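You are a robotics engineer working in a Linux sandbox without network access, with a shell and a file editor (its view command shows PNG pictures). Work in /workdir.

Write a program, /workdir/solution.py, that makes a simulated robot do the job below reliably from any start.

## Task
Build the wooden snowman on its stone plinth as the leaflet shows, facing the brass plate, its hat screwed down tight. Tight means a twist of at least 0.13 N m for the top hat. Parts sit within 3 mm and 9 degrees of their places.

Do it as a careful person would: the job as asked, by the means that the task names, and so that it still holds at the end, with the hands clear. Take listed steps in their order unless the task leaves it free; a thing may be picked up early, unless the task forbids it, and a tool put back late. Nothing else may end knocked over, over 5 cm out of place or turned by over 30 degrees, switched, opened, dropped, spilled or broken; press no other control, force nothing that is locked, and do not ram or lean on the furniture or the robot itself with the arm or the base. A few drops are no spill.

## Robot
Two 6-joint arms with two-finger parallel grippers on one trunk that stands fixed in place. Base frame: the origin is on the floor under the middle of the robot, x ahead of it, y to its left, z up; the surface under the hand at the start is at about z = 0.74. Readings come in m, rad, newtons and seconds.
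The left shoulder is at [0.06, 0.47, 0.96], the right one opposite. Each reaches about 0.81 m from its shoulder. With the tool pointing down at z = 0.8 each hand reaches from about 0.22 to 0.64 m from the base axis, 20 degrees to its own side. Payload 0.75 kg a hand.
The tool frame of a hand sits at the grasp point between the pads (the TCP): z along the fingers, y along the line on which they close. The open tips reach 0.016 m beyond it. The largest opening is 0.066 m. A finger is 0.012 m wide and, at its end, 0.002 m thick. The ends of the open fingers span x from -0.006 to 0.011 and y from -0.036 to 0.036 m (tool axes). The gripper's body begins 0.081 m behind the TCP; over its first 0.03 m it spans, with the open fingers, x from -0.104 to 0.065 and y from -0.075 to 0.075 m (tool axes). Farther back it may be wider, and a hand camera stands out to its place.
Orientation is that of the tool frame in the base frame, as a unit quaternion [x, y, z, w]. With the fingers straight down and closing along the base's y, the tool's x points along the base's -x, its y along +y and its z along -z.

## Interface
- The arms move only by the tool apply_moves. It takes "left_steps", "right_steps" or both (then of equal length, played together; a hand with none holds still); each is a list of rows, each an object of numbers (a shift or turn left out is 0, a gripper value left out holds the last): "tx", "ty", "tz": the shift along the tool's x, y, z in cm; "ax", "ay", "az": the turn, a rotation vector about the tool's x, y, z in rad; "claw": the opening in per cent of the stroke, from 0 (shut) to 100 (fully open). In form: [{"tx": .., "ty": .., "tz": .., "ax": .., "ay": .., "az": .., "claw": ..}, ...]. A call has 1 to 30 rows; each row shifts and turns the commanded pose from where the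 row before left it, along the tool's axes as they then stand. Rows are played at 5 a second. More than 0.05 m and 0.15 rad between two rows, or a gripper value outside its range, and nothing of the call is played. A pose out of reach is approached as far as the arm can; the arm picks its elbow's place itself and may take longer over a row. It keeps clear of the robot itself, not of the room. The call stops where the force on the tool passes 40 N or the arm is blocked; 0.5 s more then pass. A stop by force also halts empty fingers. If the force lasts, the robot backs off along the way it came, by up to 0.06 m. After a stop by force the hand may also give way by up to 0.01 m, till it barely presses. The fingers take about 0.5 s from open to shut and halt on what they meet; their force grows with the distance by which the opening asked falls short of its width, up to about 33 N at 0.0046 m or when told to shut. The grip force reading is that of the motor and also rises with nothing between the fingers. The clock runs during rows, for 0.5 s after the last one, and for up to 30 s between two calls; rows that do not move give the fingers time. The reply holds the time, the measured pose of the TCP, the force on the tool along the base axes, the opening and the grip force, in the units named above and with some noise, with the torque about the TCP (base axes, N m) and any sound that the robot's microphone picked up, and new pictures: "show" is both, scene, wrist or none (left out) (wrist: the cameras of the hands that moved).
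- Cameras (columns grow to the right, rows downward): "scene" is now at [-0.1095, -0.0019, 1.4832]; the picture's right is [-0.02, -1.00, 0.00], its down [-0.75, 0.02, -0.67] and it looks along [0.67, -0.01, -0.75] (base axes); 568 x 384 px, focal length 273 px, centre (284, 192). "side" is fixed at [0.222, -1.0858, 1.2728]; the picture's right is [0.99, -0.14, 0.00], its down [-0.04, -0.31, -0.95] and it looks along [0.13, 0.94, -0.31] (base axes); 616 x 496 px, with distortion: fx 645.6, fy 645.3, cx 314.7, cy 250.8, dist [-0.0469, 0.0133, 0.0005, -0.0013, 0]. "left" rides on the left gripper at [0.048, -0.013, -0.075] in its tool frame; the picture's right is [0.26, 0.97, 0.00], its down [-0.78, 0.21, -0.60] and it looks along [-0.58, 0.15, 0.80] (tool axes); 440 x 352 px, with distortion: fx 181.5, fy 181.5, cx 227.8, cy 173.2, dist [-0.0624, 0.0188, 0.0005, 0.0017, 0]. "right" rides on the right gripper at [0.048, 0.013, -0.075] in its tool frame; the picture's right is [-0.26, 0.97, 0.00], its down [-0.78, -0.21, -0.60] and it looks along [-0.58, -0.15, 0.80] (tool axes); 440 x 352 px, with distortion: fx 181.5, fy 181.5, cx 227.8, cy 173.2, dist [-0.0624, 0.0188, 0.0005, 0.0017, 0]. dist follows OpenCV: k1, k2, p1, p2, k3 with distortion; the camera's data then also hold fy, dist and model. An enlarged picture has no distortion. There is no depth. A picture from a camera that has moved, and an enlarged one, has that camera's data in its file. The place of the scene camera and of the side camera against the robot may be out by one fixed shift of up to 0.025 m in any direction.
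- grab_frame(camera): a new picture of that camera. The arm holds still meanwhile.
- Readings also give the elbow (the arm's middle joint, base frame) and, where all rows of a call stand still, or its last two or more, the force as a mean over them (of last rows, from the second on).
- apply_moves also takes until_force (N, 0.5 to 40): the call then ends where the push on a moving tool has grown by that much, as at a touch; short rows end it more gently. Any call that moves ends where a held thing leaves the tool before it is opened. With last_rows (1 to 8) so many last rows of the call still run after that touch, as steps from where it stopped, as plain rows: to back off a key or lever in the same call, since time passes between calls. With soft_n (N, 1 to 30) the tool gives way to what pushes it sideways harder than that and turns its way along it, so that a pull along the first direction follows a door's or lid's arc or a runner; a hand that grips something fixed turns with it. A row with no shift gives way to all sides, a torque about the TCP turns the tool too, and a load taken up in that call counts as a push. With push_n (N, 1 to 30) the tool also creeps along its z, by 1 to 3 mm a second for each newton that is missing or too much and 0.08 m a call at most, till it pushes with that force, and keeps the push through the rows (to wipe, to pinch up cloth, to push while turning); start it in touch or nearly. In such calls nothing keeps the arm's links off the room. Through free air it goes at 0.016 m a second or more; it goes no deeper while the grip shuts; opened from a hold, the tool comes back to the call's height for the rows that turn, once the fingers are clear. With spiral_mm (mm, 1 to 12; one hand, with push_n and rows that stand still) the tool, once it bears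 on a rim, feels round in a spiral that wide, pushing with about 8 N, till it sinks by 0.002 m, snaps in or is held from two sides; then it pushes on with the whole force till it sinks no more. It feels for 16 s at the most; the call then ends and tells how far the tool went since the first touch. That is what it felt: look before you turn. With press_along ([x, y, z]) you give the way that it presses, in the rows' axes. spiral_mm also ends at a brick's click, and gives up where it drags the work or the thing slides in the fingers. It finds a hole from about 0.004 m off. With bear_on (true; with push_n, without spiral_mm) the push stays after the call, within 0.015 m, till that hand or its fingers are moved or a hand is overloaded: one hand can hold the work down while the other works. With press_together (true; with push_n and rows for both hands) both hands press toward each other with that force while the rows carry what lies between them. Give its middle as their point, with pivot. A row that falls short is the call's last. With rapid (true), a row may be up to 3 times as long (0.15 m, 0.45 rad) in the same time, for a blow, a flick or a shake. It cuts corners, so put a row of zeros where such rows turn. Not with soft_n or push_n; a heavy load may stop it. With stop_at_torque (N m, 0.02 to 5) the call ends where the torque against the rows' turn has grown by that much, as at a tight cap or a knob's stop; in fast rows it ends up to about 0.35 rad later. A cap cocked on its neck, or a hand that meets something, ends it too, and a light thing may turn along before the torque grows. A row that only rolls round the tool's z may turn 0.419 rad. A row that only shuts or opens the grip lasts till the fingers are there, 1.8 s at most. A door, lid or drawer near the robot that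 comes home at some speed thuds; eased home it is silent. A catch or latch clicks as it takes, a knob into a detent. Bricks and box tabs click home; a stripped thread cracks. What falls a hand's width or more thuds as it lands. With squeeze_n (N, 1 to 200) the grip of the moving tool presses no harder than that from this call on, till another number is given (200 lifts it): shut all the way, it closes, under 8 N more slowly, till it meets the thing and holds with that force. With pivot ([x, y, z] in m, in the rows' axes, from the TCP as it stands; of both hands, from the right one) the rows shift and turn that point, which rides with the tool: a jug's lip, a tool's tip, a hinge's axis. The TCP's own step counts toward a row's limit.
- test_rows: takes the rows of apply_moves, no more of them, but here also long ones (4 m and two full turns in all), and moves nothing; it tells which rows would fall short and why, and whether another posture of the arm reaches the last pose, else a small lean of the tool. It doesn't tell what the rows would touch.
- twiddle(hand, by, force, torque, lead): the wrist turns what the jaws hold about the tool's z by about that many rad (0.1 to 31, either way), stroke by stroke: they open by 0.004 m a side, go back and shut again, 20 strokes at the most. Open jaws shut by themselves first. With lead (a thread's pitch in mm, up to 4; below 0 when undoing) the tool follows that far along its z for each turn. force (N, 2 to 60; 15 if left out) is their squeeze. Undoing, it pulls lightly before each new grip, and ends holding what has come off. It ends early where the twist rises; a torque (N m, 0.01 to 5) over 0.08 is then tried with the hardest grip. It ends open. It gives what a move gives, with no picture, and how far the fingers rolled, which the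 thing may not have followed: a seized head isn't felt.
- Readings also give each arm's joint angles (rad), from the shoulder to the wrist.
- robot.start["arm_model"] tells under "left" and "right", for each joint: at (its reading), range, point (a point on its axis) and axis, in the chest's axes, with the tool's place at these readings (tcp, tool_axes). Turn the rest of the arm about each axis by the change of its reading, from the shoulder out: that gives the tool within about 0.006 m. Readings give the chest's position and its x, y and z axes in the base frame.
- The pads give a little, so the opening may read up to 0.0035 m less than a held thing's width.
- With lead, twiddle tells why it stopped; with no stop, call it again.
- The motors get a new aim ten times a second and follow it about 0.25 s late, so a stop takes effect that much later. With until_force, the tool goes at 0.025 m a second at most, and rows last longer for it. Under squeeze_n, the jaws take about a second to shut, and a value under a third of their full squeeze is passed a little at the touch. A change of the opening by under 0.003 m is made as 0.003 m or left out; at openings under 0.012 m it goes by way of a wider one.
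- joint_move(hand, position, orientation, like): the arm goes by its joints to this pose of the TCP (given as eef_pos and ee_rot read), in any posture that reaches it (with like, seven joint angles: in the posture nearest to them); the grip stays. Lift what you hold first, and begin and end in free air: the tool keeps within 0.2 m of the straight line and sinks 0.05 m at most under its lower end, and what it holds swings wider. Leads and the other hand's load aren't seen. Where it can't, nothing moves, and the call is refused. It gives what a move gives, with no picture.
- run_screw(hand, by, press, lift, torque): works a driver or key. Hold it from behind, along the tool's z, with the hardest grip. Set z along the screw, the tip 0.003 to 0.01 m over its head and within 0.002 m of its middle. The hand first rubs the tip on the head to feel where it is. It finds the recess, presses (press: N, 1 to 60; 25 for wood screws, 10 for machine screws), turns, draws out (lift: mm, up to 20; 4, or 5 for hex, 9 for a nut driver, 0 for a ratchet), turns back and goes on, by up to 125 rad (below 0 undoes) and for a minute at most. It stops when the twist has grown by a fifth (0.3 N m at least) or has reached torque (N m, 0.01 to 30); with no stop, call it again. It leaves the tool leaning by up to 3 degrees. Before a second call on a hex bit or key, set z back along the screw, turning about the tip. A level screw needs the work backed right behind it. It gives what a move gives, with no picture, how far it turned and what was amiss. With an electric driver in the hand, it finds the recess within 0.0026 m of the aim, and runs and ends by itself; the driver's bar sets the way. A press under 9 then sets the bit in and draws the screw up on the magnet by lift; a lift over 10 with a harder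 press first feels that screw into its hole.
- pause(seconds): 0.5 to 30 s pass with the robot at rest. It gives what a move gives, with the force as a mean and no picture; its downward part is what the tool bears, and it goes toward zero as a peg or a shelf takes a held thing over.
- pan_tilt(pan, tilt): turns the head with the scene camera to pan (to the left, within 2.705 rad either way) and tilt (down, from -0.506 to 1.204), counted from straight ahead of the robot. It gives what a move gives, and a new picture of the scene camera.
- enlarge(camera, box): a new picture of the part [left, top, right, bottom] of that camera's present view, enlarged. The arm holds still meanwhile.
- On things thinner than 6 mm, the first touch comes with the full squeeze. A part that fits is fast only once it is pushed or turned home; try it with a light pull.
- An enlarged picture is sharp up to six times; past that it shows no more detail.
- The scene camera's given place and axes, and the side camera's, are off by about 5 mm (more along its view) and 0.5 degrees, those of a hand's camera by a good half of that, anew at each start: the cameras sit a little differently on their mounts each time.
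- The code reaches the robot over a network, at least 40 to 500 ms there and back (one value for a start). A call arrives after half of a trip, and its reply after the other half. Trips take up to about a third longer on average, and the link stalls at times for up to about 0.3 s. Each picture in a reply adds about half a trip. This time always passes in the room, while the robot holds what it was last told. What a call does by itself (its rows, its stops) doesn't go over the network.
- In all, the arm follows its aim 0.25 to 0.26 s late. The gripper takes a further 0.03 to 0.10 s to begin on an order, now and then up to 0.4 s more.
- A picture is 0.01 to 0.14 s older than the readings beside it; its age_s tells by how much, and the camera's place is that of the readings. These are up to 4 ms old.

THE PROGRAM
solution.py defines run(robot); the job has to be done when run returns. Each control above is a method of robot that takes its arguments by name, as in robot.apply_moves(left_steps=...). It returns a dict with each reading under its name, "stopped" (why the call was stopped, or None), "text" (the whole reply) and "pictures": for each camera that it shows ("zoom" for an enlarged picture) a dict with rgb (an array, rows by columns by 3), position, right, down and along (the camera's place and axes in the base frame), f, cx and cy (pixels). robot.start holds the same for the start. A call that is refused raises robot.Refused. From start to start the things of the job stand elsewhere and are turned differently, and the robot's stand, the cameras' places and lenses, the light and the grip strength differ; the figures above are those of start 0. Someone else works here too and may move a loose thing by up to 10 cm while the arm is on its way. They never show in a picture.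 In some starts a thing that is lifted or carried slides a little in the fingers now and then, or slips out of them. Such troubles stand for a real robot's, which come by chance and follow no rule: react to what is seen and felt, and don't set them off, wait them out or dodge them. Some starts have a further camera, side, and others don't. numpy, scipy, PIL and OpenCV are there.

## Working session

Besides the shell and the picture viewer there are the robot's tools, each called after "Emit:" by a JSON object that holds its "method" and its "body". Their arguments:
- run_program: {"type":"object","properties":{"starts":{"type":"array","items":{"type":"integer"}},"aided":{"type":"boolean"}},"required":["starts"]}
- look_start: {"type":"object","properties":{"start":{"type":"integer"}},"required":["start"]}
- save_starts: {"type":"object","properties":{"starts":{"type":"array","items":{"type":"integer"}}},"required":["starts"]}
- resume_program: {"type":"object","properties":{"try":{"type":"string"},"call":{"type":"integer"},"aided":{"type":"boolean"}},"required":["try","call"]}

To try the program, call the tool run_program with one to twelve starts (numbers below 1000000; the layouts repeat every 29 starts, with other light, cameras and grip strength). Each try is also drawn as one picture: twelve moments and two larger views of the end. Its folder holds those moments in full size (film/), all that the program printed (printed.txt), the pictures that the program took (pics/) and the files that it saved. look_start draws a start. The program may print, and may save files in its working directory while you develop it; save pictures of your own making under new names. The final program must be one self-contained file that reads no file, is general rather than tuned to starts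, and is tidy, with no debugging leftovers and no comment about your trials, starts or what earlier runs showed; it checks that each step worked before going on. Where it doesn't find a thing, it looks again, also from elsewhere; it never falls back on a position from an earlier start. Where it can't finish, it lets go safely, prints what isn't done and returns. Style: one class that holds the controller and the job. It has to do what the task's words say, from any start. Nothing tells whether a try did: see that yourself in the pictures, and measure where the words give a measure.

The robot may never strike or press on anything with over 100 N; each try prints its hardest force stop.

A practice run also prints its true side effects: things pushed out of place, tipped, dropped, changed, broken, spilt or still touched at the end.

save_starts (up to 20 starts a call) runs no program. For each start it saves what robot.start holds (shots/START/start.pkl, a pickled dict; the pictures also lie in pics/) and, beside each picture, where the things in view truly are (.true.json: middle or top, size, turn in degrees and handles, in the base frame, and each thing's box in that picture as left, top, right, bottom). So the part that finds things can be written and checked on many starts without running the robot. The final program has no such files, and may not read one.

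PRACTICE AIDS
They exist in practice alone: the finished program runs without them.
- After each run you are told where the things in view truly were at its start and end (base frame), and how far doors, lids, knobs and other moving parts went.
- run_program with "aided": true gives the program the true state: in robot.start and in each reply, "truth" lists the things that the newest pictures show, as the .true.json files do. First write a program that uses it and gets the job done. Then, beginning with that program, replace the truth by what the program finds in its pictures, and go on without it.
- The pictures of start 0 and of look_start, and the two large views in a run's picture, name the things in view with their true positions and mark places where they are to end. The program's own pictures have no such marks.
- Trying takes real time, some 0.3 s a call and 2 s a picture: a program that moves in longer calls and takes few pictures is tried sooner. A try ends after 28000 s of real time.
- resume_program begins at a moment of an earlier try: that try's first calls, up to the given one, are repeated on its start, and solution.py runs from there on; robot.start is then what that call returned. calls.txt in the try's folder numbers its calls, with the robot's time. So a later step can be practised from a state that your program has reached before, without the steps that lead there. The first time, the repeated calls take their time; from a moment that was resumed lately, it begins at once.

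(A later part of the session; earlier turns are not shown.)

```bash
cd /workdir; cat src/f_plan.py src/g_builder.py
```

```text
# ---------------------------------------------------------------- choosing grips

HOVER, STANDOFF, WIDEST = 8 * MM, 45 * MM, .066


def wrist_span(side, tools):
    return np.linalg.norm(tools[..., :3, 3] - HAND * tools[..., :3, 2] - shoulder(side), axis=-1)


def strain(arm, tools):
    """How awkward tool poses are for an arm; infinite where it can't take them.
    Near its full reach, the joints' friction reads as a great force and stops it."""
    joints, span = joints_for(arm.side, tools), wrist_span(arm.side, tools)
    excesses = (span - .5) / .07, (span - arm.reach + .027) / .005, (np.abs(joints[..., 4] - 1.25) - .45) / .4
    return np.where(within(joints, MARGINS) & (span < arm.reach), sum(np.maximum(excess, 0) ** 2 for excess in excesses), np.inf)


def hand_gaps(tool, width, solids):
    """How near the fingers and the rest of a hand come to the solids, and to the table."""
    finger = FINGER_SKIN + Y * width / 2
    fingers, palm = carry(tool, np.vstack([finger, finger * (1, -1, 1)])), carry(tool, PALM_SKIN)
    return (min(gaps(fingers, solids, .02).min(), fingers[:, 2].min() - TABLE + 3 * MM),
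            min(gaps(palm, solids, .03).min(), palm[:, 2].min() - TABLE - 8 * MM))


def crowding(tools, width, solids):
    """The cost of a hand's nearness to other things in some poses; infinite where it would touch."""
    worst = 0.0
    for tool in tools:
        fingers, palm = hand_gaps(tool, width, solids)
        if fingers < 1 * MM or palm < 7 * MM:
            return np.inf
        worst = max(worst, (max(8 * MM - fingers, 0) / (5 * MM)) ** 2 + (max(22 * MM - palm, 0) / (10 * MM)) ** 2)
    return worst


def opening(width):
    return min(width + 14 * MM, WIDEST)


def grip_costs(arm, holds, frame, run, solids, drops=(0,)):
    """For each grip and side of a part that lies at a frame and comes free by the shift `run`: the
    cost of taking or leaving it there, and from how high it would have to be let go."""
    costs, heights = np.full((len(holds), ROUND), np.inf), np.zeros((len(holds), ROUND))
    for row, hold in enumerate(holds):
        seated = frame @ hold.tools
        raised = shift(run) @ seated
        ways = np.array([seated, seated @ shift(-Z * STANDOFF), raised])
        rolls = np.ptp(joints_for(arm.side, ways), axis=0).max(-1)
        reach = np.where(rolls < 1.2, strain(arm, ways).max(0), np.inf)
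        for spin in np.flatnonzero(np.isfinite(reach)):
            for drop in drops:
                low = shift(unit(run) * drop) @ seated[spin]
                way = [low, low @ shift(-Z * STANDOFF / 2), low @ shift(-Z * STANDOFF), (low + raised[spin]) / 2]
                cost = reach[spin] + crowding(way, opening(hold.width), solids) + drop / (12 * MM)
                if cost < costs[row, spin]:
                    costs[row, spin], heights[row, spin] = cost, drop
                elif np.isfinite(cost):
                    break
    return costs, heights


def turnings(costs):
    """Grip costs for each turn of the part about its axis: turns x grips x sides."""
    return np.array([np.roll(costs, -turn, axis=1) for turn in range(ROUND)])


def cheapest(costs):
    return np.unravel_index(np.argmin(costs), np.shape(costs))


# ---------------------------------------------------------------- the controller and the job

PARKED = np.array([0, -.3, 1.6, 0, 1.55, 0])
ROW_KEYS = ('ax', 'ay', 'az', 'tx', 'ty', 'tz')
FIRM, CLUTCH, LIGHT = 200, 17, 5
REGRIP, TIGHT, HEAVE = 5.0, .19, .2
ON_TABLE, IN_FINGERS = doubt(5 * Z, (6, 6, 0)), doubt((.7, 7, .7), (3.5, .2, 3.5))
GRIPPED = doubt(1, (.5, .2, .5))
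IN_HOLE, SEATED = doubt((2, 2, 6), (.4, .4, 5)), doubt((1.5, 1.5, 6), .5)
ON_THREAD = doubt((.5, .5, 0), (.2, .2, 2))
POKES = np.array([(0, 0), (0, 0), (1.1, 0), (-1.1, 0), (.5, .8), (-.5, -.8), (2.2, 0), (-2.2, 0),
                  (.5, -.8), (-.5, .8), (3.3, 0), (-3.3, 0)]) * MM


class Trouble(Exception):
    """A step did not work."""


class Builder:
    def __init__(self, robot):
        self.robot = robot
        self.things, self.head, self.bare = {}, None, np.zeros((0, 3))
        self.tight = self.shaken = False
        self.arms = [self.new_arm(name, side) for name, side in SIDES.items()]
        self.note(robot.start)
        for name in ('block', 'leaflet', 'plinth', *PARTS):
            self.add(name)

    def new_arm(self, name, side):
        """An arm's state. `error` is what its readings lack: six joint angles and a shift of its base."""
        start = self.robot.start
        joints = read_joints(start, name)
        hand = body(tool_at(side, joints))
        lens = picture(start['pictures'][name])
        camera = body(inverse(hand.frame) @ lens.told, parent=hand)
        return Record(name=name, side=side, hand=hand, camera=camera, lens=lens, fingers=body(np.eye(4), parent=hand, margin=1.5 * MM),
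                      command=joints, lags=np.zeros((3, 6)), error=np.zeros(9), held=None, place=None, joints=joints, reach=.595,
                      spread=np.diag(np.array([.012, .015, .015, .045, .045, .045, .014, .014, .01]) ** 2))

    # ------------------------------------------------------------ readings and motion

    def note(self, reply):
        for arm in self.arms:
            joints = read_joints(reply, arm.name)
            way = np.linalg.norm(joints - arm.joints)
            arm.spread = arm.spread + way * np.diag(np.r_[[.004] * 6, [.001] * 3] ** 2)
            arm.joints, arm.width = joints, reply[arm.name + '_grip_width']
            arm.torque = np.dot(reply[arm.name + '_wrist_torque'], tool_at(arm.side, joints)[:3, 2])
            arm.hand.frame = self.true_tool(arm, joints)
        return reply

    def true_tool(self, arm, joints):
        return shift(arm.error[6:]) @ tool_at(arm.side, joints + arm.error[:6])

    def solve(self, arm, tools):
        joints = joints_for(arm.side, shift(-arm.error[6:]) @ tools) - arm.error[:6]
        if not within(joints).all():
            raise Trouble(f'a pose is out of the {arm.name} arm\'s reach')
        return joints

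    def play(self, arm, path):
        """Takes the joints along a path, aiming past it by as much as each joint sags and sticks.
        Gives the way that each joint last turned."""
        here, ways, aims = arm.joints, [np.zeros(6, int)], []
        for joints in path:
            turning = np.abs(joints - here) > .0007
            ways.append(np.where(turning, np.sign(joints - here), ways[-1]).astype(int))
            here = np.where(turning, joints, here)
            sag, play = sticking(arm.side, here)
            aims.append(here + sag + ways[-1] * play + arm.lags[ways[-1], range(6)])
        first_ways = np.array(ways)[np.abs(ways).argmax(0), range(6)]
        sag, play = sticking(arm.side, arm.joints)
        commands = [arm.command]
        for aim in [arm.joints + sag + first_ways * np.maximum(play - .004, 0), *aims]:
            step = twist(tool_at(arm.side, commands[-1]), tool_at(arm.side, aim))
            parts = 1 + int(max(np.linalg.norm(step[:3]) / .14, np.linalg.norm(step[3:]) / .046))
            commands += list(np.linspace(commands[-1], aim, parts + 1)[1:])
        commands.append(commands[-1])
        for first in range(0, len(commands) - 1, 30):
            batch = commands[first:first + 31]
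            steps = [twist(tool_at(arm.side, start), tool_at(arm.side, end)) for start, end in zip(batch, batch[1:])]
            rows = [dict(zip(ROW_KEYS, (step * (1, 1, 1, 100, 100, 100)).tolist())) for step in steps]
            reply, arm.command = self.note(self.robot.apply_moves(**{arm.name + '_steps': rows})), batch[-1]
            if reply['stopped']:
                arm.command = arm.joints + sticking(arm.side, arm.joints)[0] / 2
                if wrist_span(arm.side, arm.hand.frame) > .572:
                    arm.reach -= 7 * MM
                raise Trouble(f'the {arm.name} arm was stopped: {reply["stopped"]}')
        return ways[-1]

    def follow(self, arm, path):
        """Plays a path through free air and learns from its end how far the joints lag each way."""
        ways = self.play(arm, path)
        if np.abs(arm.joints - path[-1]).max() > .08:
            raise Trouble(f'the {arm.name} arm fell short')
        arm.lags[ways, range(6)] += np.abs(ways) * np.clip((path[-1] - arm.joints) * .3, -.003, .003)

    def line(self, arm, tool, pace=12 * MM):
        """The joints' path along a straight line to a tool pose, easing off at its end."""
        start = arm.hand.frame
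        step = twist(start, tool)
        count = int(np.ceil(max(np.linalg.norm(step[3:]) / pace, np.linalg.norm(step[:3]) / .06, 1e-3) * 1.5))
        shares = np.sin(np.linspace(0, np.pi / 2, count + 1)[1:])
        return self.solve(arm, np.array([moved(start, step * share) for share in shares]))

    def glide(self, arm, tool, pace=12 * MM):
        self.follow(arm, self.line(arm, tool, pace))

    def known(self):
        return [thing for thing in self.things.values() if not any(item.lost for item in lineage(thing))]

    def solids(self, but=None):
        return TRUNK + [s for thing in self.known() if thing is not but for s in solids_at(thing.shape, world(thing))]

    def room(self, arm, joints, solids):
        """How much room the hand, the forearm and a held part have at some joint angles."""
        frames = shift(arm.error[6:]) @ chain(arm.side, joints + arm.error[:6])[0]
        finger = FINGER_SKIN[::2] + Y * arm.width / 2
        points = [finger, finger * (1, -1, 1), PALM_SKIN]
        if arm.held:
            points.append(carry(arm.held.frame, arm.held.skin))
        points = carry(frames[-1], np.vstack(points))
        forearm = np.linspace(frames[2, :3, 3], frames[3, :3, 3], 8)[2:]
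        return min(gaps(points, solids, .04).min(), points[:, 2].min() - TABLE, gaps(forearm, solids, .09).min() - .05)

    def roomy(self, arm, tool, need):
        """Whether the hand can take a pose and has so much room there."""
        joints = joints_for(arm.side, shift(-arm.error[6:]) @ tool) - arm.error[:6]
        return strain(arm, tool) < np.inf and self.room(arm, joints, self.solids(but=arm.held)) > need

    def spaced(self, arm, corners):
        """A path through joint angles, in steps that fit into rows."""
        path = []
        for start, end in zip(corners, corners[1:]):
            tools = [tool_at(arm.side, joints) for joints in np.linspace(start, end, 7)]
            steps = np.array([twist(*pair) for pair in zip(tools, tools[1:])])
            count = 6 * max(np.linalg.norm(steps[:, 3:], axis=1).max() / .03, np.linalg.norm(steps[:, :3], axis=1).max() / .11)
            path += list(np.linspace(start, end, 2 + int(max(count, np.abs(end - start).max() / .12)))[1:])
        return path

    def travel(self, arm, goal):
        """Goes to the joint angles by a way that keeps clear of all things."""
        start, solids = arm.joints, self.solids(but=arm.held)
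        ends = [(tool_at(arm.side, joints)[:3, 3], self.room(arm, joints, solids)) for joints in (start, goal)]

        def clear(joints):
            place = tool_at(arm.side, joints)[:3, 3]
            need = min(.03, *(.7 * room - MM + .15 * np.linalg.norm(place - end) for end, room in ends))
            return self.room(arm, joints, solids) >= need

        def raised(joints, height):
            higher = joints_for(arm.side, shift(Z * height) @ tool_at(arm.side, joints))
            straight = np.abs(higher - joints).max() < 1 and higher[2] > min(joints[2], .8) and within(higher)
            return higher if straight else joints - (0, height / .45, 0, 0, 0, 0)

        heights = sorted(itertools.product((0, .04, .08, .14, .22), repeat=2), key=sum)
        detours = [[raised(start, first), raised(goal, second)] for first, second in heights]
        chance = np.random.default_rng(0)
        for count in range(150):
            drawn_in = [np.where((0, 1, 1, 0, 0, 0), PARKED, joints) for joints in (start, goal)] * (count % 2)
            corners = [raised(start, chance.uniform(0, .15)), *drawn_in, raised(goal, chance.uniform(0, .15))]
            detours.append(np.clip(corners + chance.normal(0, count / 1000, (len(corners), 6)), *(LIMITS.T + [[.1], [-.1]])))
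        for detour in detours:
            path = self.spaced(arm, [start, *detour, goal])
            halves = [(first + second) / 2 for first, second in zip([start] + path, path)]
            if all(map(clear, path)) and all(map(clear, halves)):
                return self.follow(arm, path[:-1] + [path[-1] + (path[-2] - path[-1]) * share for share in (.4, .1, 0)])
        raise Trouble(f'no clear way for the {arm.name} arm')

    def park(self, arm):
        """Takes an arm out of the way, and there ties its commanded pose to a known one again."""
        if np.abs(arm.joints - PARKED).max() > .1:
            self.travel(arm, PARKED)
            tool = tool_at(arm.side, PARKED)
            self.note(self.robot.joint_move(hand=arm.name, position=tool[:3, 3].tolist(),
                                            orientation=Rotation.from_matrix(tool[:3, :3]).as_quat().tolist(),
                                            like=np.insert(PARKED, 2, 0).tolist()))
            arm.command, arm.lags = PARKED, np.zeros((3, 6))

    def claw(self, arm, width, squeeze=FIRM):
        rows = [{'claw': float(np.clip(100 * width / WIDEST, 0, 100))}, {}]
        self.note(self.robot.apply_moves(**{arm.name + '_steps': rows}, squeeze_n=squeeze))
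```

```bash
cd /workdir; cat src/h_see.py src/h_tsurvey.py
```

```text
    # ------------------------------------------------------------ seeing with a hand's camera

    def snap(self, arm, focus=None):
        """An undistorted picture of all that a hand's camera sees, or an enlarged one of some points."""
        size = arm.lens.size
        middle = half = size / 2
        if focus is not None:
            places = pixels(arm.lens, carry(inverse(world(arm.camera)), focus))
            half = half * np.clip(((np.ptp(places, axis=0) + 30) / size).max(), 1 / 3, 1)
            middle = np.clip((places.min(0) + places.max(0)) / 2, half, size - half)
        box = np.rint(np.r_[middle - half, middle + half]).astype(int).tolist()
        return picture(self.robot.enlarge(camera=arm.name, box=box)['pictures']['zoom'])

    def sights(self, pic, camera, things, screens):
        return [Record(pic=pic, camera=camera, body=thing, screens=[other for other in screens if other is not thing])
                for thing in things]

    def calibrate_camera(self, arm):
        """Finds how the camera truly sits on its hand from the finger tips in its picture."""
        pic = self.snap(arm)
        arm.fingers.shape = both_fingers(FINGER_TIP, arm.width)
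        sights = self.sights(pic, loosen(arm.camera, doubt(.3, 3)), [arm.fingers], [])
        search(sights, [arm.camera])
        refine(sights, [arm.camera])
        self.show(sights)  #D
        return sights[0].support > .7

    def match(self, pic, camera, mover, things, fingers=(), subject=None):
        """Fits the body that bears the camera, and the things in view. The subject, and what fits badly, is
        sought farther off; what still doesn't fit is left out. Gives the names of those things."""
        sights = [sight for sight in self.sights(pic, camera, things, [*self.known(), *fingers]) if len(outline(sight).points) > 8]
        before, missed = [(item, item.frame, item.spread) for item in [mover] + things], []
        while True:
            for item, item.frame, spread in before:
                loosen(item, spread if item is mover else spread + item.sway * .002)
            if not sights:
                return missed
            bodies = [mover] + [sight.body for sight in sights]
            search([sight for sight in sights if sight.body.parent is not mover], [mover])
            for sight in sights:
                if sight.body.parent is None:
                    search([sight], [sight.body], 1500)
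            refine(sights, bodies, (6, 3, 2))
            for sight in [sight for sight in sights if sight.support < .45 or sight.body is subject]:
                refind(sight, fingers)
            refine(sights, bodies, (2,))
            self.show(sights)  #D
            poor = [sight.body.name for sight in sights if sight.support < .4 and sight.count > 15]
            for sight in sights:
                if sight.count > 15:
                    sight.body.amiss = sight.support < .33
            if not poor:
                return missed
            sights, missed = [sight for sight in sights if sight.body.name not in poor], missed + poor

    def look(self, arm, *needed, focus=None):
        """Fits the hand's true pose, and the things near it, to a fresh picture of the hand's camera."""
        arm.view, arm.fingers.shape = self.snap(arm, focus), both_fingers(WHOLE_FINGER, arm.width)
        believed = arm.hand.frame
        rates = np.hstack([joint_rates(arm.side, arm.joints + arm.error[:6], shift(-arm.error[6:]) @ believed),
                           np.vstack([np.zeros((3, 3)), believed[:3, :3].T])])
        expected = rates @ arm.spread @ rates.T + doubt(.03, .15)
        near = [thing for thing in self.known()
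                if thing.kind != 'leaflet' and np.linalg.norm(world(thing)[:3, 3] - believed[:3, 3]) < .4]
        if arm.held and arm.held.parent is arm.hand:
            arm.held.frame, arm.held.spread = arm.held.anchor, about(inverse(arm.held.anchor), GRIPPED)
        missed = self.match(arm.view, arm.camera, loosen(arm.hand, expected), near, [arm.fingers], arm.held)
        gain = arm.spread @ rates.T @ np.linalg.inv(expected)
        self.innovation = twist(believed, arm.hand.frame)  #D
        arm.error = arm.error + gain @ twist(believed, arm.hand.frame)
        arm.spread = arm.spread - gain @ (expected - arm.hand.spread) @ gain.T
        tall = [self.things[name] for name in ('plinth', 'block') if self.things[name].amiss]
        for thing in [*needed, *tall]:
            thing.misses = (thing.misses + 1) * (thing.name in missed)
            if thing.misses:
                raise Trouble(f'the {thing.name} is not where it was')

    def find_tip(self, arm):
        """Finds how far the held broom has swung in the fingers from where the last picture shows its tip.
        Tells whether it has."""
        broom, to_camera = arm.held, inverse(arm.camera.frame)
        beyond = overhang(arm.view, to_camera @ broom.frame)
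        print('TIP', beyond and round(beyond / MM, 1))  #D
        if beyond is None or abs(beyond) < 2 * MM:
            return False
        ray = unit(carry(to_camera @ broom.frame, -Z * beyond))
        frames = [shift(PINCH) @ pose(Y * angle) @ shift(-PINCH) @ broom.frame for angle in np.linspace(-.2, .2, 201)]
        broom.anchor = broom.frame = max(frames, key=lambda frame: unit((to_camera @ frame)[:3, 3]) @ ray)
        return True

    def vantage(self, point, direction, distance, arms=None):
        """Brings an empty hand's camera to look at a point from about a direction, and gives its arm."""
        rays = [(0, direction)] + [(tilt, rot(swing(Z, direction) + 1e-9) @ rot(spoke * tilt * DEG) @ Z)
                                   for tilt in (15, 30, 45) for spoke in spokes(8)]
        options = []
        for arm, (tilt, ray) in itertools.product([arm for arm in arms or self.arms if not arm.held], rays):
            gaze = pose(swing(Z, unit((-.3, 0, .95))), arm.camera.frame[:3, 3])
            tools = pose(swing(Z, -ray + 1e-9), point + ray * distance) @ SPINS @ inverse(gaze)
            ways = np.abs(joints_for(arm.side, tools) - arm.joints).max(1)
            options += [(cost, arm, tool) for cost, tool in zip(strain(arm, tools) + tilt / 15 + ways / 4, tools) if cost < np.inf]
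        for _, arm, tool in sorted(options, key=lambda option: option[0]):
            if self.roomy(arm, tool, min(.035, distance / 9)):
                self.use(arm)
                self.claw(arm, WIDEST)
                self.travel(arm, self.solve(arm, tool))
                return arm
        raise Trouble('no hand can look there')

    def inspect(self, thing):
        """Looks at a part from a safe distance along its axis, and finds anew how it is turned about that axis."""
        frame, turns, seated = world(thing), PARTS[thing.name].turns, self.entered(thing)
        direction = frame[:3, 2] if seated else unit(Z - .5 * frame[:3, 1] * (thing.kind in ('buttoned', 'head')))
        direction = rot(spokes(3)[thing.misses % 3] * 25 * DEG * (thing.misses > 0)) @ direction
        arm = self.vantage(carry(frame, PARTS[thing.name].grips[0].point), direction, .15 if seated else .2)
        self.look(arm, thing)
        if turns < ROUND and thing.parent is not self.things['block']:
            self.look(arm, thing, focus=carry(world(thing), thing.skin))
            turn_to_fit(self.sights(arm.view, arm.camera, [thing], self.known() + [arm.fingers])[0], 2 * np.pi / turns, 4)
        print('inspect', thing.name, twist(frame, world(thing)) / np.repeat([DEG, MM], 3), np.sqrt(thing.spread[2, 2]) / DEG)  #D

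    def watch(self, arm, place, guided):
        """Looks closely at the held part by a place, and gives its twist from the seat. Where a hole or a
        post guides the part, that tells how it lies in the fingers."""
        thing = arm.held
        mouth = carry(self.seat(place, place.entry), np.multiply(cuboid((-20, 20), (-20, 20), (-30, 0)), MM))
        if guided:
            self.lodge(thing, place, (1, 1, 1, 0, 0, 1))
        try:
            self.look(arm, thing, *filter(None, [place.base]), focus=np.vstack([mouth, carry(world(thing), thing.skin)]))
        finally:
            if guided:
                self.hold(arm, thing)
        return twist(self.seat(place), world(thing))
    # ------------------------------------------------------------ finding things

    def panorama(self):
        """A sharp picture of the table from the head, pieced together from enlarged ones at one brightness."""
        raw = self.note(self.robot.pan_tilt(pan=0, tilt=.95))['pictures']['scene']
        whole, zoom = picture(raw), 4
        corners = pixels(whole, carry(inverse(whole.told), cuboid((.15, .8), (-.56, .56), (TABLE, TABLE + .19))))
        low, high = np.maximum(corners.min(0), 0).astype(int), np.minimum(corners.max(0), whole.size).astype(int)
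        step = whole.size // zoom
        canvas = np.zeros((*(zoom * (high - low))[::-1], 3), np.float32)
        starts = [np.linspace(first, last - size, int(np.ceil((last - first) / size))).astype(int).tolist()
                  for first, last, size in zip(low, high, step)]
        for left, top in itertools.product(*starts):
            box = [left, top, left + int(step[0]), top + int(step[1])]
            tile = np.float32(self.robot.enlarge(camera='scene', box=box)['pictures']['zoom']['rgb'])
            small = cv2.resize(tile, tuple(step.tolist()), interpolation=cv2.INTER_AREA)
            gain = np.median((raw['rgb'][top:box[3], left:box[2]] + 1.0) / (small + 1), axis=(0, 1))
            (x, y), (width, height) = zoom * ((left, top) - low), zoom * step
            canvas[y:y + height, x:x + width] = cv2.resize(tile, (width, height)) * gain
        return lens_picture(canvas, whole.focal * zoom, (whole.centre + .5 - low) * zoom - .5, whole.told)

    def seek(self, pic, camera, thing, middle, reach):
        """Searches a picture for a lost thing, with all that rides on it, on the table around a point."""
        riders = [other for other in self.things.values() if any(item is thing for item in lineage(other))]
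        probe = body(np.eye(4), shape=shape(*[placed(other.shape, inverse(world(thing)) @ world(other)) for other in riders]))
        big = thing.name not in PARTS
        pitch = (6 if big else 3) * MM
        spots = np.stack(np.meshgrid(*[np.arange(at_ - size, at_ + size, pitch) for at_, size in zip(middle, reach)], 0), -1).reshape(-1, 3)
        taken = self.solids()[len(TRUNK):]
        spots = spots[gaps(spots + Z * (TABLE + 10 * MM), taken) > 10 * MM]
        turns = range(-135, -44, 3) if thing.kind == 'leaflet' else range(0, 360, 6) if big else (0, 30, 60)
        rests = np.array([standing(thing.kind, 0, 0, turn * DEG) for turn in turns])
        scale = pic.focal / np.linalg.norm(world(camera)[:3, 3] - (*middle, TABLE))
        sight = Record(pic=pic, camera=camera, body=probe, screens=self.known())
        before, results = (camera.frame, camera.spread * (camera is self.head)), []
        coarse = blanked(shrunk(pic, max(1, .8 * pitch * scale)), world(camera), taken)
        for probe.frame in scan(coarse, camera, probe, rests, spots, 12):
            camera.frame = before[0]
            bodies = [loosen(probe, doubt(2 * Z * big, (4, 4, 0))), loosen(camera, before[1])]
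            search([sight], [probe])
            refine([sight], bodies)
            if not big:
                turn_to_fit(sight, 2 * np.pi / PARTS[thing.name].turns)
            results.append((sight.support * (sight.count > 15), probe.frame, camera.frame, camera.spread))
            if results[-1][0] > .9:
                break
        print('seek', thing.name, [round(float(r[0]), 2) for r in results])  #D
        support, frame, *fitted = max(results, key=lambda result: result[0], default=(0, None))
        camera.frame, camera.spread = fitted if support > .65 else before
        if support > .65:
            thing.frame, thing.parent, thing.lost = frame, None, False
            self.attach(thing, None, ON_TABLE)
            thing.spread = doubt((1 if big else 4) * Z, (1.5, 1.5, 0))

    def bare_table(self, pic):
        """The spots around which the head camera sees nothing but table."""
        spots = np.stack(np.meshgrid(np.arange(.26, .56, .02), np.arange(-.34, .35, .02), TABLE), -1).reshape(-1, 3)
        around = np.vstack([spokes(24) * radius for radius in (.01, .025, .04, .055)])
        places = pixels(pic, carry(inverse(world(self.head)), spots[:, None] + around))
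        columns, rows = np.moveaxis(np.clip(np.rint(places), 0, pic.size - 1).astype(int), -1, 0)
        colours = np.log(pic.colours[rows, columns] + 10)
        even = np.ptp(colours, axis=1).max(1) < .25
        plain = np.abs(colours.mean(1) - np.median(colours[even], axis=(0, 1))).max(1) < .2 if even.any() else even
        vacated = [(*thing.frame[:2, 3], TABLE) for thing in self.known() if thing.name in PARTS and thing.parent is None]
        return np.vstack([spots[even & plain], *vacated])

    def survey(self):
        """Parks the arms, checks in the head camera's view what stands on the table, and seeks what is lost."""
        for arm in self.arms:
            self.park(arm)
        pic = self.panorama()
        if self.head is None:
            self.head = body(pic.told, about(pose(pic.told[:3, :3].T), doubt((.4, .4, 0), (0, 0, 14))))
        else:
            loosen(self.head, doubt(.1, 2))
            standing_things = [thing for thing in self.known() if thing.parent is None]
            for name in self.match(pic, self.head, self.head, standing_things):
                self.things[name].lost = True
        for thing in list(self.things.values()) * 2:
            thing.amiss = False
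            if thing.lost:
                self.seek(pic, self.head, thing, *((.72, 0), (.16, .35)) if thing.kind == 'leaflet' else ((.45, 0), (.25, .5)))
        self.bare = np.vstack([self.bare, self.bare_table(pic)])

    def seek_by_hand(self, thing):
        """Seeks a lost thing with a hand's camera: around its last place, and then all over the table."""
        last = [thing.frame[:2, 3]] if thing.frame[:2, 3].any() else []
        for middle in last + [(x, y) for y in (0, .25, -.25) for x in (.52, .33)]:
            try:
                arm = self.vantage(np.r_[middle, TABLE], Z, .34)
            except Trouble:
                continue
            self.look(arm)
            self.seek(self.snap(arm), arm.camera, thing, middle, (.14, .16))
            if not thing.lost:
                return
        raise Trouble(f'the {thing.name} is nowhere to be seen')
```

```bash
cd /workdir; cat src/i_plan.py
```

```text
    # ------------------------------------------------------------ choosing the way for a part

    def add(self, name):
        """Enters a thing: a trimming at its home on the block, any other as yet to be found."""
        kind, home = (PARTS[name].kind, PARTS[name].home) if name in PARTS else (name, None)
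        thing = self.things[name] = body(np.eye(4), name=name, kind=kind, shape=SHAPES[kind], skin=skin(SHAPES[kind], 6 * MM))
        thing.lost, thing.askew, thing.sake, thing.misses = home is None, False, None, 0
        if home:
            thing.frame = home.mouth @ shift(-Z * home.depth)
            thing.parent, thing.bed = self.things[home.host], home.depth
            thing.sway, thing.spread = SEATED, doubt((2, 2, 2 * (kind == 'earmuffs')), .5)

    def attach(self, thing, parent, sway, bed=0.0):
        """Lets a thing ride on a hand or another thing, or lie on the table, from where it is now.
        `sway` is how it may shift there, and `bed` how deep it sits in its parent."""
        thing.frame = world(thing) if parent is None else inverse(world(parent)) @ world(thing)
        thing.parent, thing.sway, thing.spread, thing.bed, thing.trust = parent, sway, sway / 16, bed, 1

    def lose(self, thing):
        self.attach(thing, None, ON_TABLE)
        thing.lost, thing.amiss, thing.askew, thing.misses = True, False, False, 0
        for arm in self.arms:
            if arm.held is thing:
                arm.held = arm.place = None

    def hold(self, arm, thing):
        """Lets a part ride in the fingers. One camera tells a slim part's distance badly, so it is trusted little."""
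        self.attach(thing, arm.hand, about(inverse(world(thing)) @ arm.hand.frame, IN_FINGERS))
        arm.held, thing.anchor, thing.trust = thing, thing.frame, .02 if PARTS[thing.name].peg else 1

    def lodge(self, thing, place, free):
        """Lets a part ride at a place, with those of its deviations from the seat that are free there."""
        self.attach(thing, place.base, IN_HOLE if place.entry else ON_TABLE, place.entry)
        thing.frame = moved(place.seat, twist(place.seat, thing.frame) * free)

    def settle(self, thing, place):
        """Lets a peg sink to the floor of an upright hole, or droop by its play in a slanting one."""
        down, middle = -world(thing)[2, :3], shift(Z * place.entry / 2)
        if down[2] < -.9:
            thing.frame = thing.frame @ shift(-Z * twist(place.seat, thing.frame)[5] / 2)
        else:
            thing.frame = thing.frame @ middle @ pose(unit(np.cross(Z, down)) * DROOP) @ inverse(middle)
            thing.spread = thing.sway = doubt((.4, .4, 3), (.1, .1, 1.5))

    def seat(self, place, height=0.0):
        return (place.seat if place.base is None else world(place.base) @ place.seat) @ shift(Z * height)

    def goal(self, thing):
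        """A part's seat on the plinth; `ahead` is the cost that remains after each turn of it there."""
        item = PARTS[thing.name]
        seat = inverse(PARTS[item.host].seat) @ item.seat if item.host in PARTS else item.seat
        return Record(base=self.things[item.host], seat=seat, entry=item.entry, drops=item.drops, final=True,
                      ahead=np.where(np.arange(ROUND) % (ROUND // item.turns), np.inf, 0))

    def misfit(self, thing):
        """How a part lies against the nearest of its right poses on the plinth, as a twist; and that pose."""
        item = PARTS[thing.name]
        seats = world(self.things['plinth']) @ item.seat @ SPINS[::ROUND // item.turns]
        offs = np.array([twist(seat, world(thing)) for seat in seats])
        turn = np.linalg.norm(offs[:, :3], axis=1).argmin()
        return offs[turn] * (1, 1, item.turns < ROUND, 1, 1, 1), turn * (ROUND // item.turns)

    def entered(self, thing):
        """Whether a part is on its post or in its hole, though maybe not all the way or turned amiss."""
        off = twist(self.seat(self.goal(thing)), world(thing))
        return np.hypot(*off[3:5]) < 4 * MM and -4 * MM < off[5] < PARTS[thing.name].entry - 2 * MM

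    def stopovers(self, thing):
        """Places where a part can wait for a new grip: empty holes for a peg, else free spots on the table."""
        item, solids, places = PARTS[thing.name], self.solids(but=thing), []
        for hole in UPRIGHT_HOLES + [item.home] * (thing.kind == 'nose') if item.peg else ():
            base, entry = self.things[hole.host], min(hole.depth, item.peg)
            if gaps(carry(world(base) @ hole.mouth, [Z * 5 * MM]), solids)[0] > 2 * MM:
                places.append(Record(base=base, seat=hole.mouth @ shift(-Z * entry), entry=entry))
        if not item.peg:
            places = [Record(base=None, seat=standing(thing.kind, *spot), entry=0.0) for spot in self.free_spots(thing)]
        return [Record(**vars(place), drops=(min(place.entry, 2 * MM),), final=False, ahead=np.full(ROUND, np.inf)) for place in places]

    def open_table(self, thing):
        """The spots of bare table that have room for a part, and how much."""
        room = gaps(self.bare + Z * 15 * MM, self.solids(but=thing)[len(TRUNK):], .1)
        return self.bare[room > 45 * MM], room[room > 45 * MM]

    def free_spots(self, thing):
        """The roomiest spots of bare table to the left, in the middle and to the right."""
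        spots, room = self.open_table(thing)
        return sorted({tuple(spots[np.argmax(room - .3 * np.linalg.norm(spots[:, :2] - middle, axis=1)), :2])
                       for middle in ((.36, .22), (.3, 0), (.45, 0), (.36, -.22)) if len(spots)})

    def leave_costs(self, arm, holds, place, solids):
        frame = self.seat(place)
        return grip_costs(arm, holds, frame, frame[:3, 2] * (place.entry + HOVER), solids, place.drops)

    def take_costs(self, thing, solids, frame=None):
        frame = world(thing) if frame is None else frame
        run = frame[:3, 2] * (thing.bed + HOVER) if thing.bed else Z * HOVER
        return np.array([grip_costs(arm, PARTS[thing.name].grips, frame, run, solids)[0] for arm in self.arms])

    def later_cost(self, thing, moves):
        """The cost of taking a part when its turn has come, if some things are first moved to other poses."""
        frames = {other.name: world(other) for other in self.known()}
        for name in itertools.takewhile(lambda name: name != thing.name, PARTS):
            frames[name] = frames['plinth'] @ PARTS[name].seat
        frames.update(moves)
        own = frames.pop(thing.name)
        solids = [s for name, frame in frames.items() for s in solids_at(self.things[name].shape, frame)]
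        return self.take_costs(thing, TRUNK + solids, own).min()

    def routes(self, thing, detours):
        """The places where a part can go next, and the cost of bringing it home by each arm, grip and side.
        A part that is moved for the sake of a later grip only goes to a stopover."""
        holds, solids = PARTS[thing.name].grips, self.solids(but=thing)
        places = [self.goal(thing)] + (self.stopovers(thing) if detours else [])
        costs = np.array([[turnings(self.leave_costs(arm, holds, place, solids)[0]) for arm in self.arms] for place in places])

        def remaining():
            ahead = np.array([place.ahead for place in places])
            return (costs + ahead[:, None, :, None, None]).min((0, 2)) + [hold.costs for hold in holds]

        for _ in range(2):
            rest = remaining()
            for cost, place in zip(costs[1:], places[1:]):
                place.ahead = REGRIP + (cost + rest[:, None]).min((0, 2, 3))
        for place in places if thing.sake else ():
            allowed = place.base is not self.things['plinth']
            place.ahead = place.ahead + (self.later_cost(thing.sake, {thing.name: self.seat(place)}) if allowed else np.inf)
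        return places, remaining()

    def way_costs(self, thing):
        """The cost of bringing a part to its seat by each arm, grip and side. Notes the places on its way."""
        taking = self.take_costs(thing, self.solids(but=thing))
        for detours in (bool(thing.sake), True):
            thing.places, rest = self.routes(thing, detours and taking.min() < np.inf)
            if (taking + rest).min() < REGRIP or detours:
                return taking + rest

    def choose_mover(self, thing):
        """What to move now so that a loose part can be taken in its turn: the part itself, which the growing
        snowman would put out of reach, or a tall trimming that stands before it. None if nothing need be moved."""
        later = self.later_cost(thing, {})
        for mover in (thing, self.things['broom'], self.things['tree']) if later > 2 * REGRIP else ():
            if mover is thing or self.later_cost(thing, {mover.name: np.eye(4)}) < later - REGRIP:
                mover.sake = thing
                if self.way_costs(mover).min() < later + REGRIP:
                    return mover
                mover.sake = None
        return None

    def choose_grip(self, thing):
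        """The arm and the grip that bring a part to its seat most easily."""
        holds, costs = PARTS[thing.name].grips, self.way_costs(thing)
        if costs.min() == np.inf:
            raise Trouble(f'no grip for the {thing.name}')
        which, row, spin = cheapest(costs)
        print('PLAN', thing.name, costs.min(), self.arms[which].name, np.degrees(np.arccos(-holds[row].tools[0, 2, 2])), holds[row].width)  #D
        return self.arms[which], Record(tool=holds[row].tools[spin], width=holds[row].width)

    def direct_cost(self, thing):
        """The cost of mounting a part without setting it down on the way."""
        return (self.take_costs(thing, self.solids(but=thing)) + self.routes(thing, False)[1]).min()

    def choose_place(self, arm):
        """Where the held part goes next, as it now lies in the fingers."""
        thing = arm.held
        hold, solids = Record(tools=SPINS @ inverse(thing.frame), width=arm.width + 1.5 * MM), self.solids(but=thing)
        for _ in range(2):
            costs, drops = np.swapaxes([self.leave_costs(arm, [hold], place, solids) for place in thing.places], 0, 1)[:, :, 0]
            costs += [place.ahead for place in thing.places]
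            if costs.min() < np.inf:
                which, turn = cheapest(costs)
                place = thing.places[which]
                print('PLACE', which, turn, costs.min())  #D
                return Record(base=place.base, seat=place.seat @ SPINS[turn], entry=place.entry,
                              drop=drops[which, turn], final=place.final)
            thing.places = self.routes(thing, True)[0]
        raise Trouble(f'no place for the {thing.name}')

    def choose_stroke(self, hat):
        """The arm, the first grip and the clockwise angle of the best stroke for turning the hat."""
        solids, options = self.solids(but=hat), []
        for arm, hold in itertools.product(self.arms, PARTS['hat'].grips[2:-1]):
            tools = world(hat) @ hold.tools
            costs, joints = strain(arm, tools), joints_for(arm.side, tools)
            costs += [crowding([tool, tool @ shift(-Z * STANDOFF)], opening(hold.width), solids) if cost < np.inf else 0
                      for tool, cost in zip(tools, costs)]
            for first, count in itertools.product(range(ROUND), range(3, 22)):
                spins = first - np.arange(count + 1)
                if np.abs(np.diff(joints[spins], axis=0)).max() < .6:
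                    cost = costs[spins].max() + 4 * hold.costs[0] + 12 / count
                    options.append((cost, arm, Record(tool=hold.tools[first], width=hold.width), count * 2 * np.pi / ROUND))
        cost, *stroke = min(options, key=lambda option: option[0], default=[np.inf])
        if cost == np.inf:
            raise Trouble('no hand can turn the hat')
        print('STROKE', cost, stroke[0].name, np.degrees(np.arccos(-stroke[1].tool[2, 2])), stroke[2])  #D
        return stroke
```

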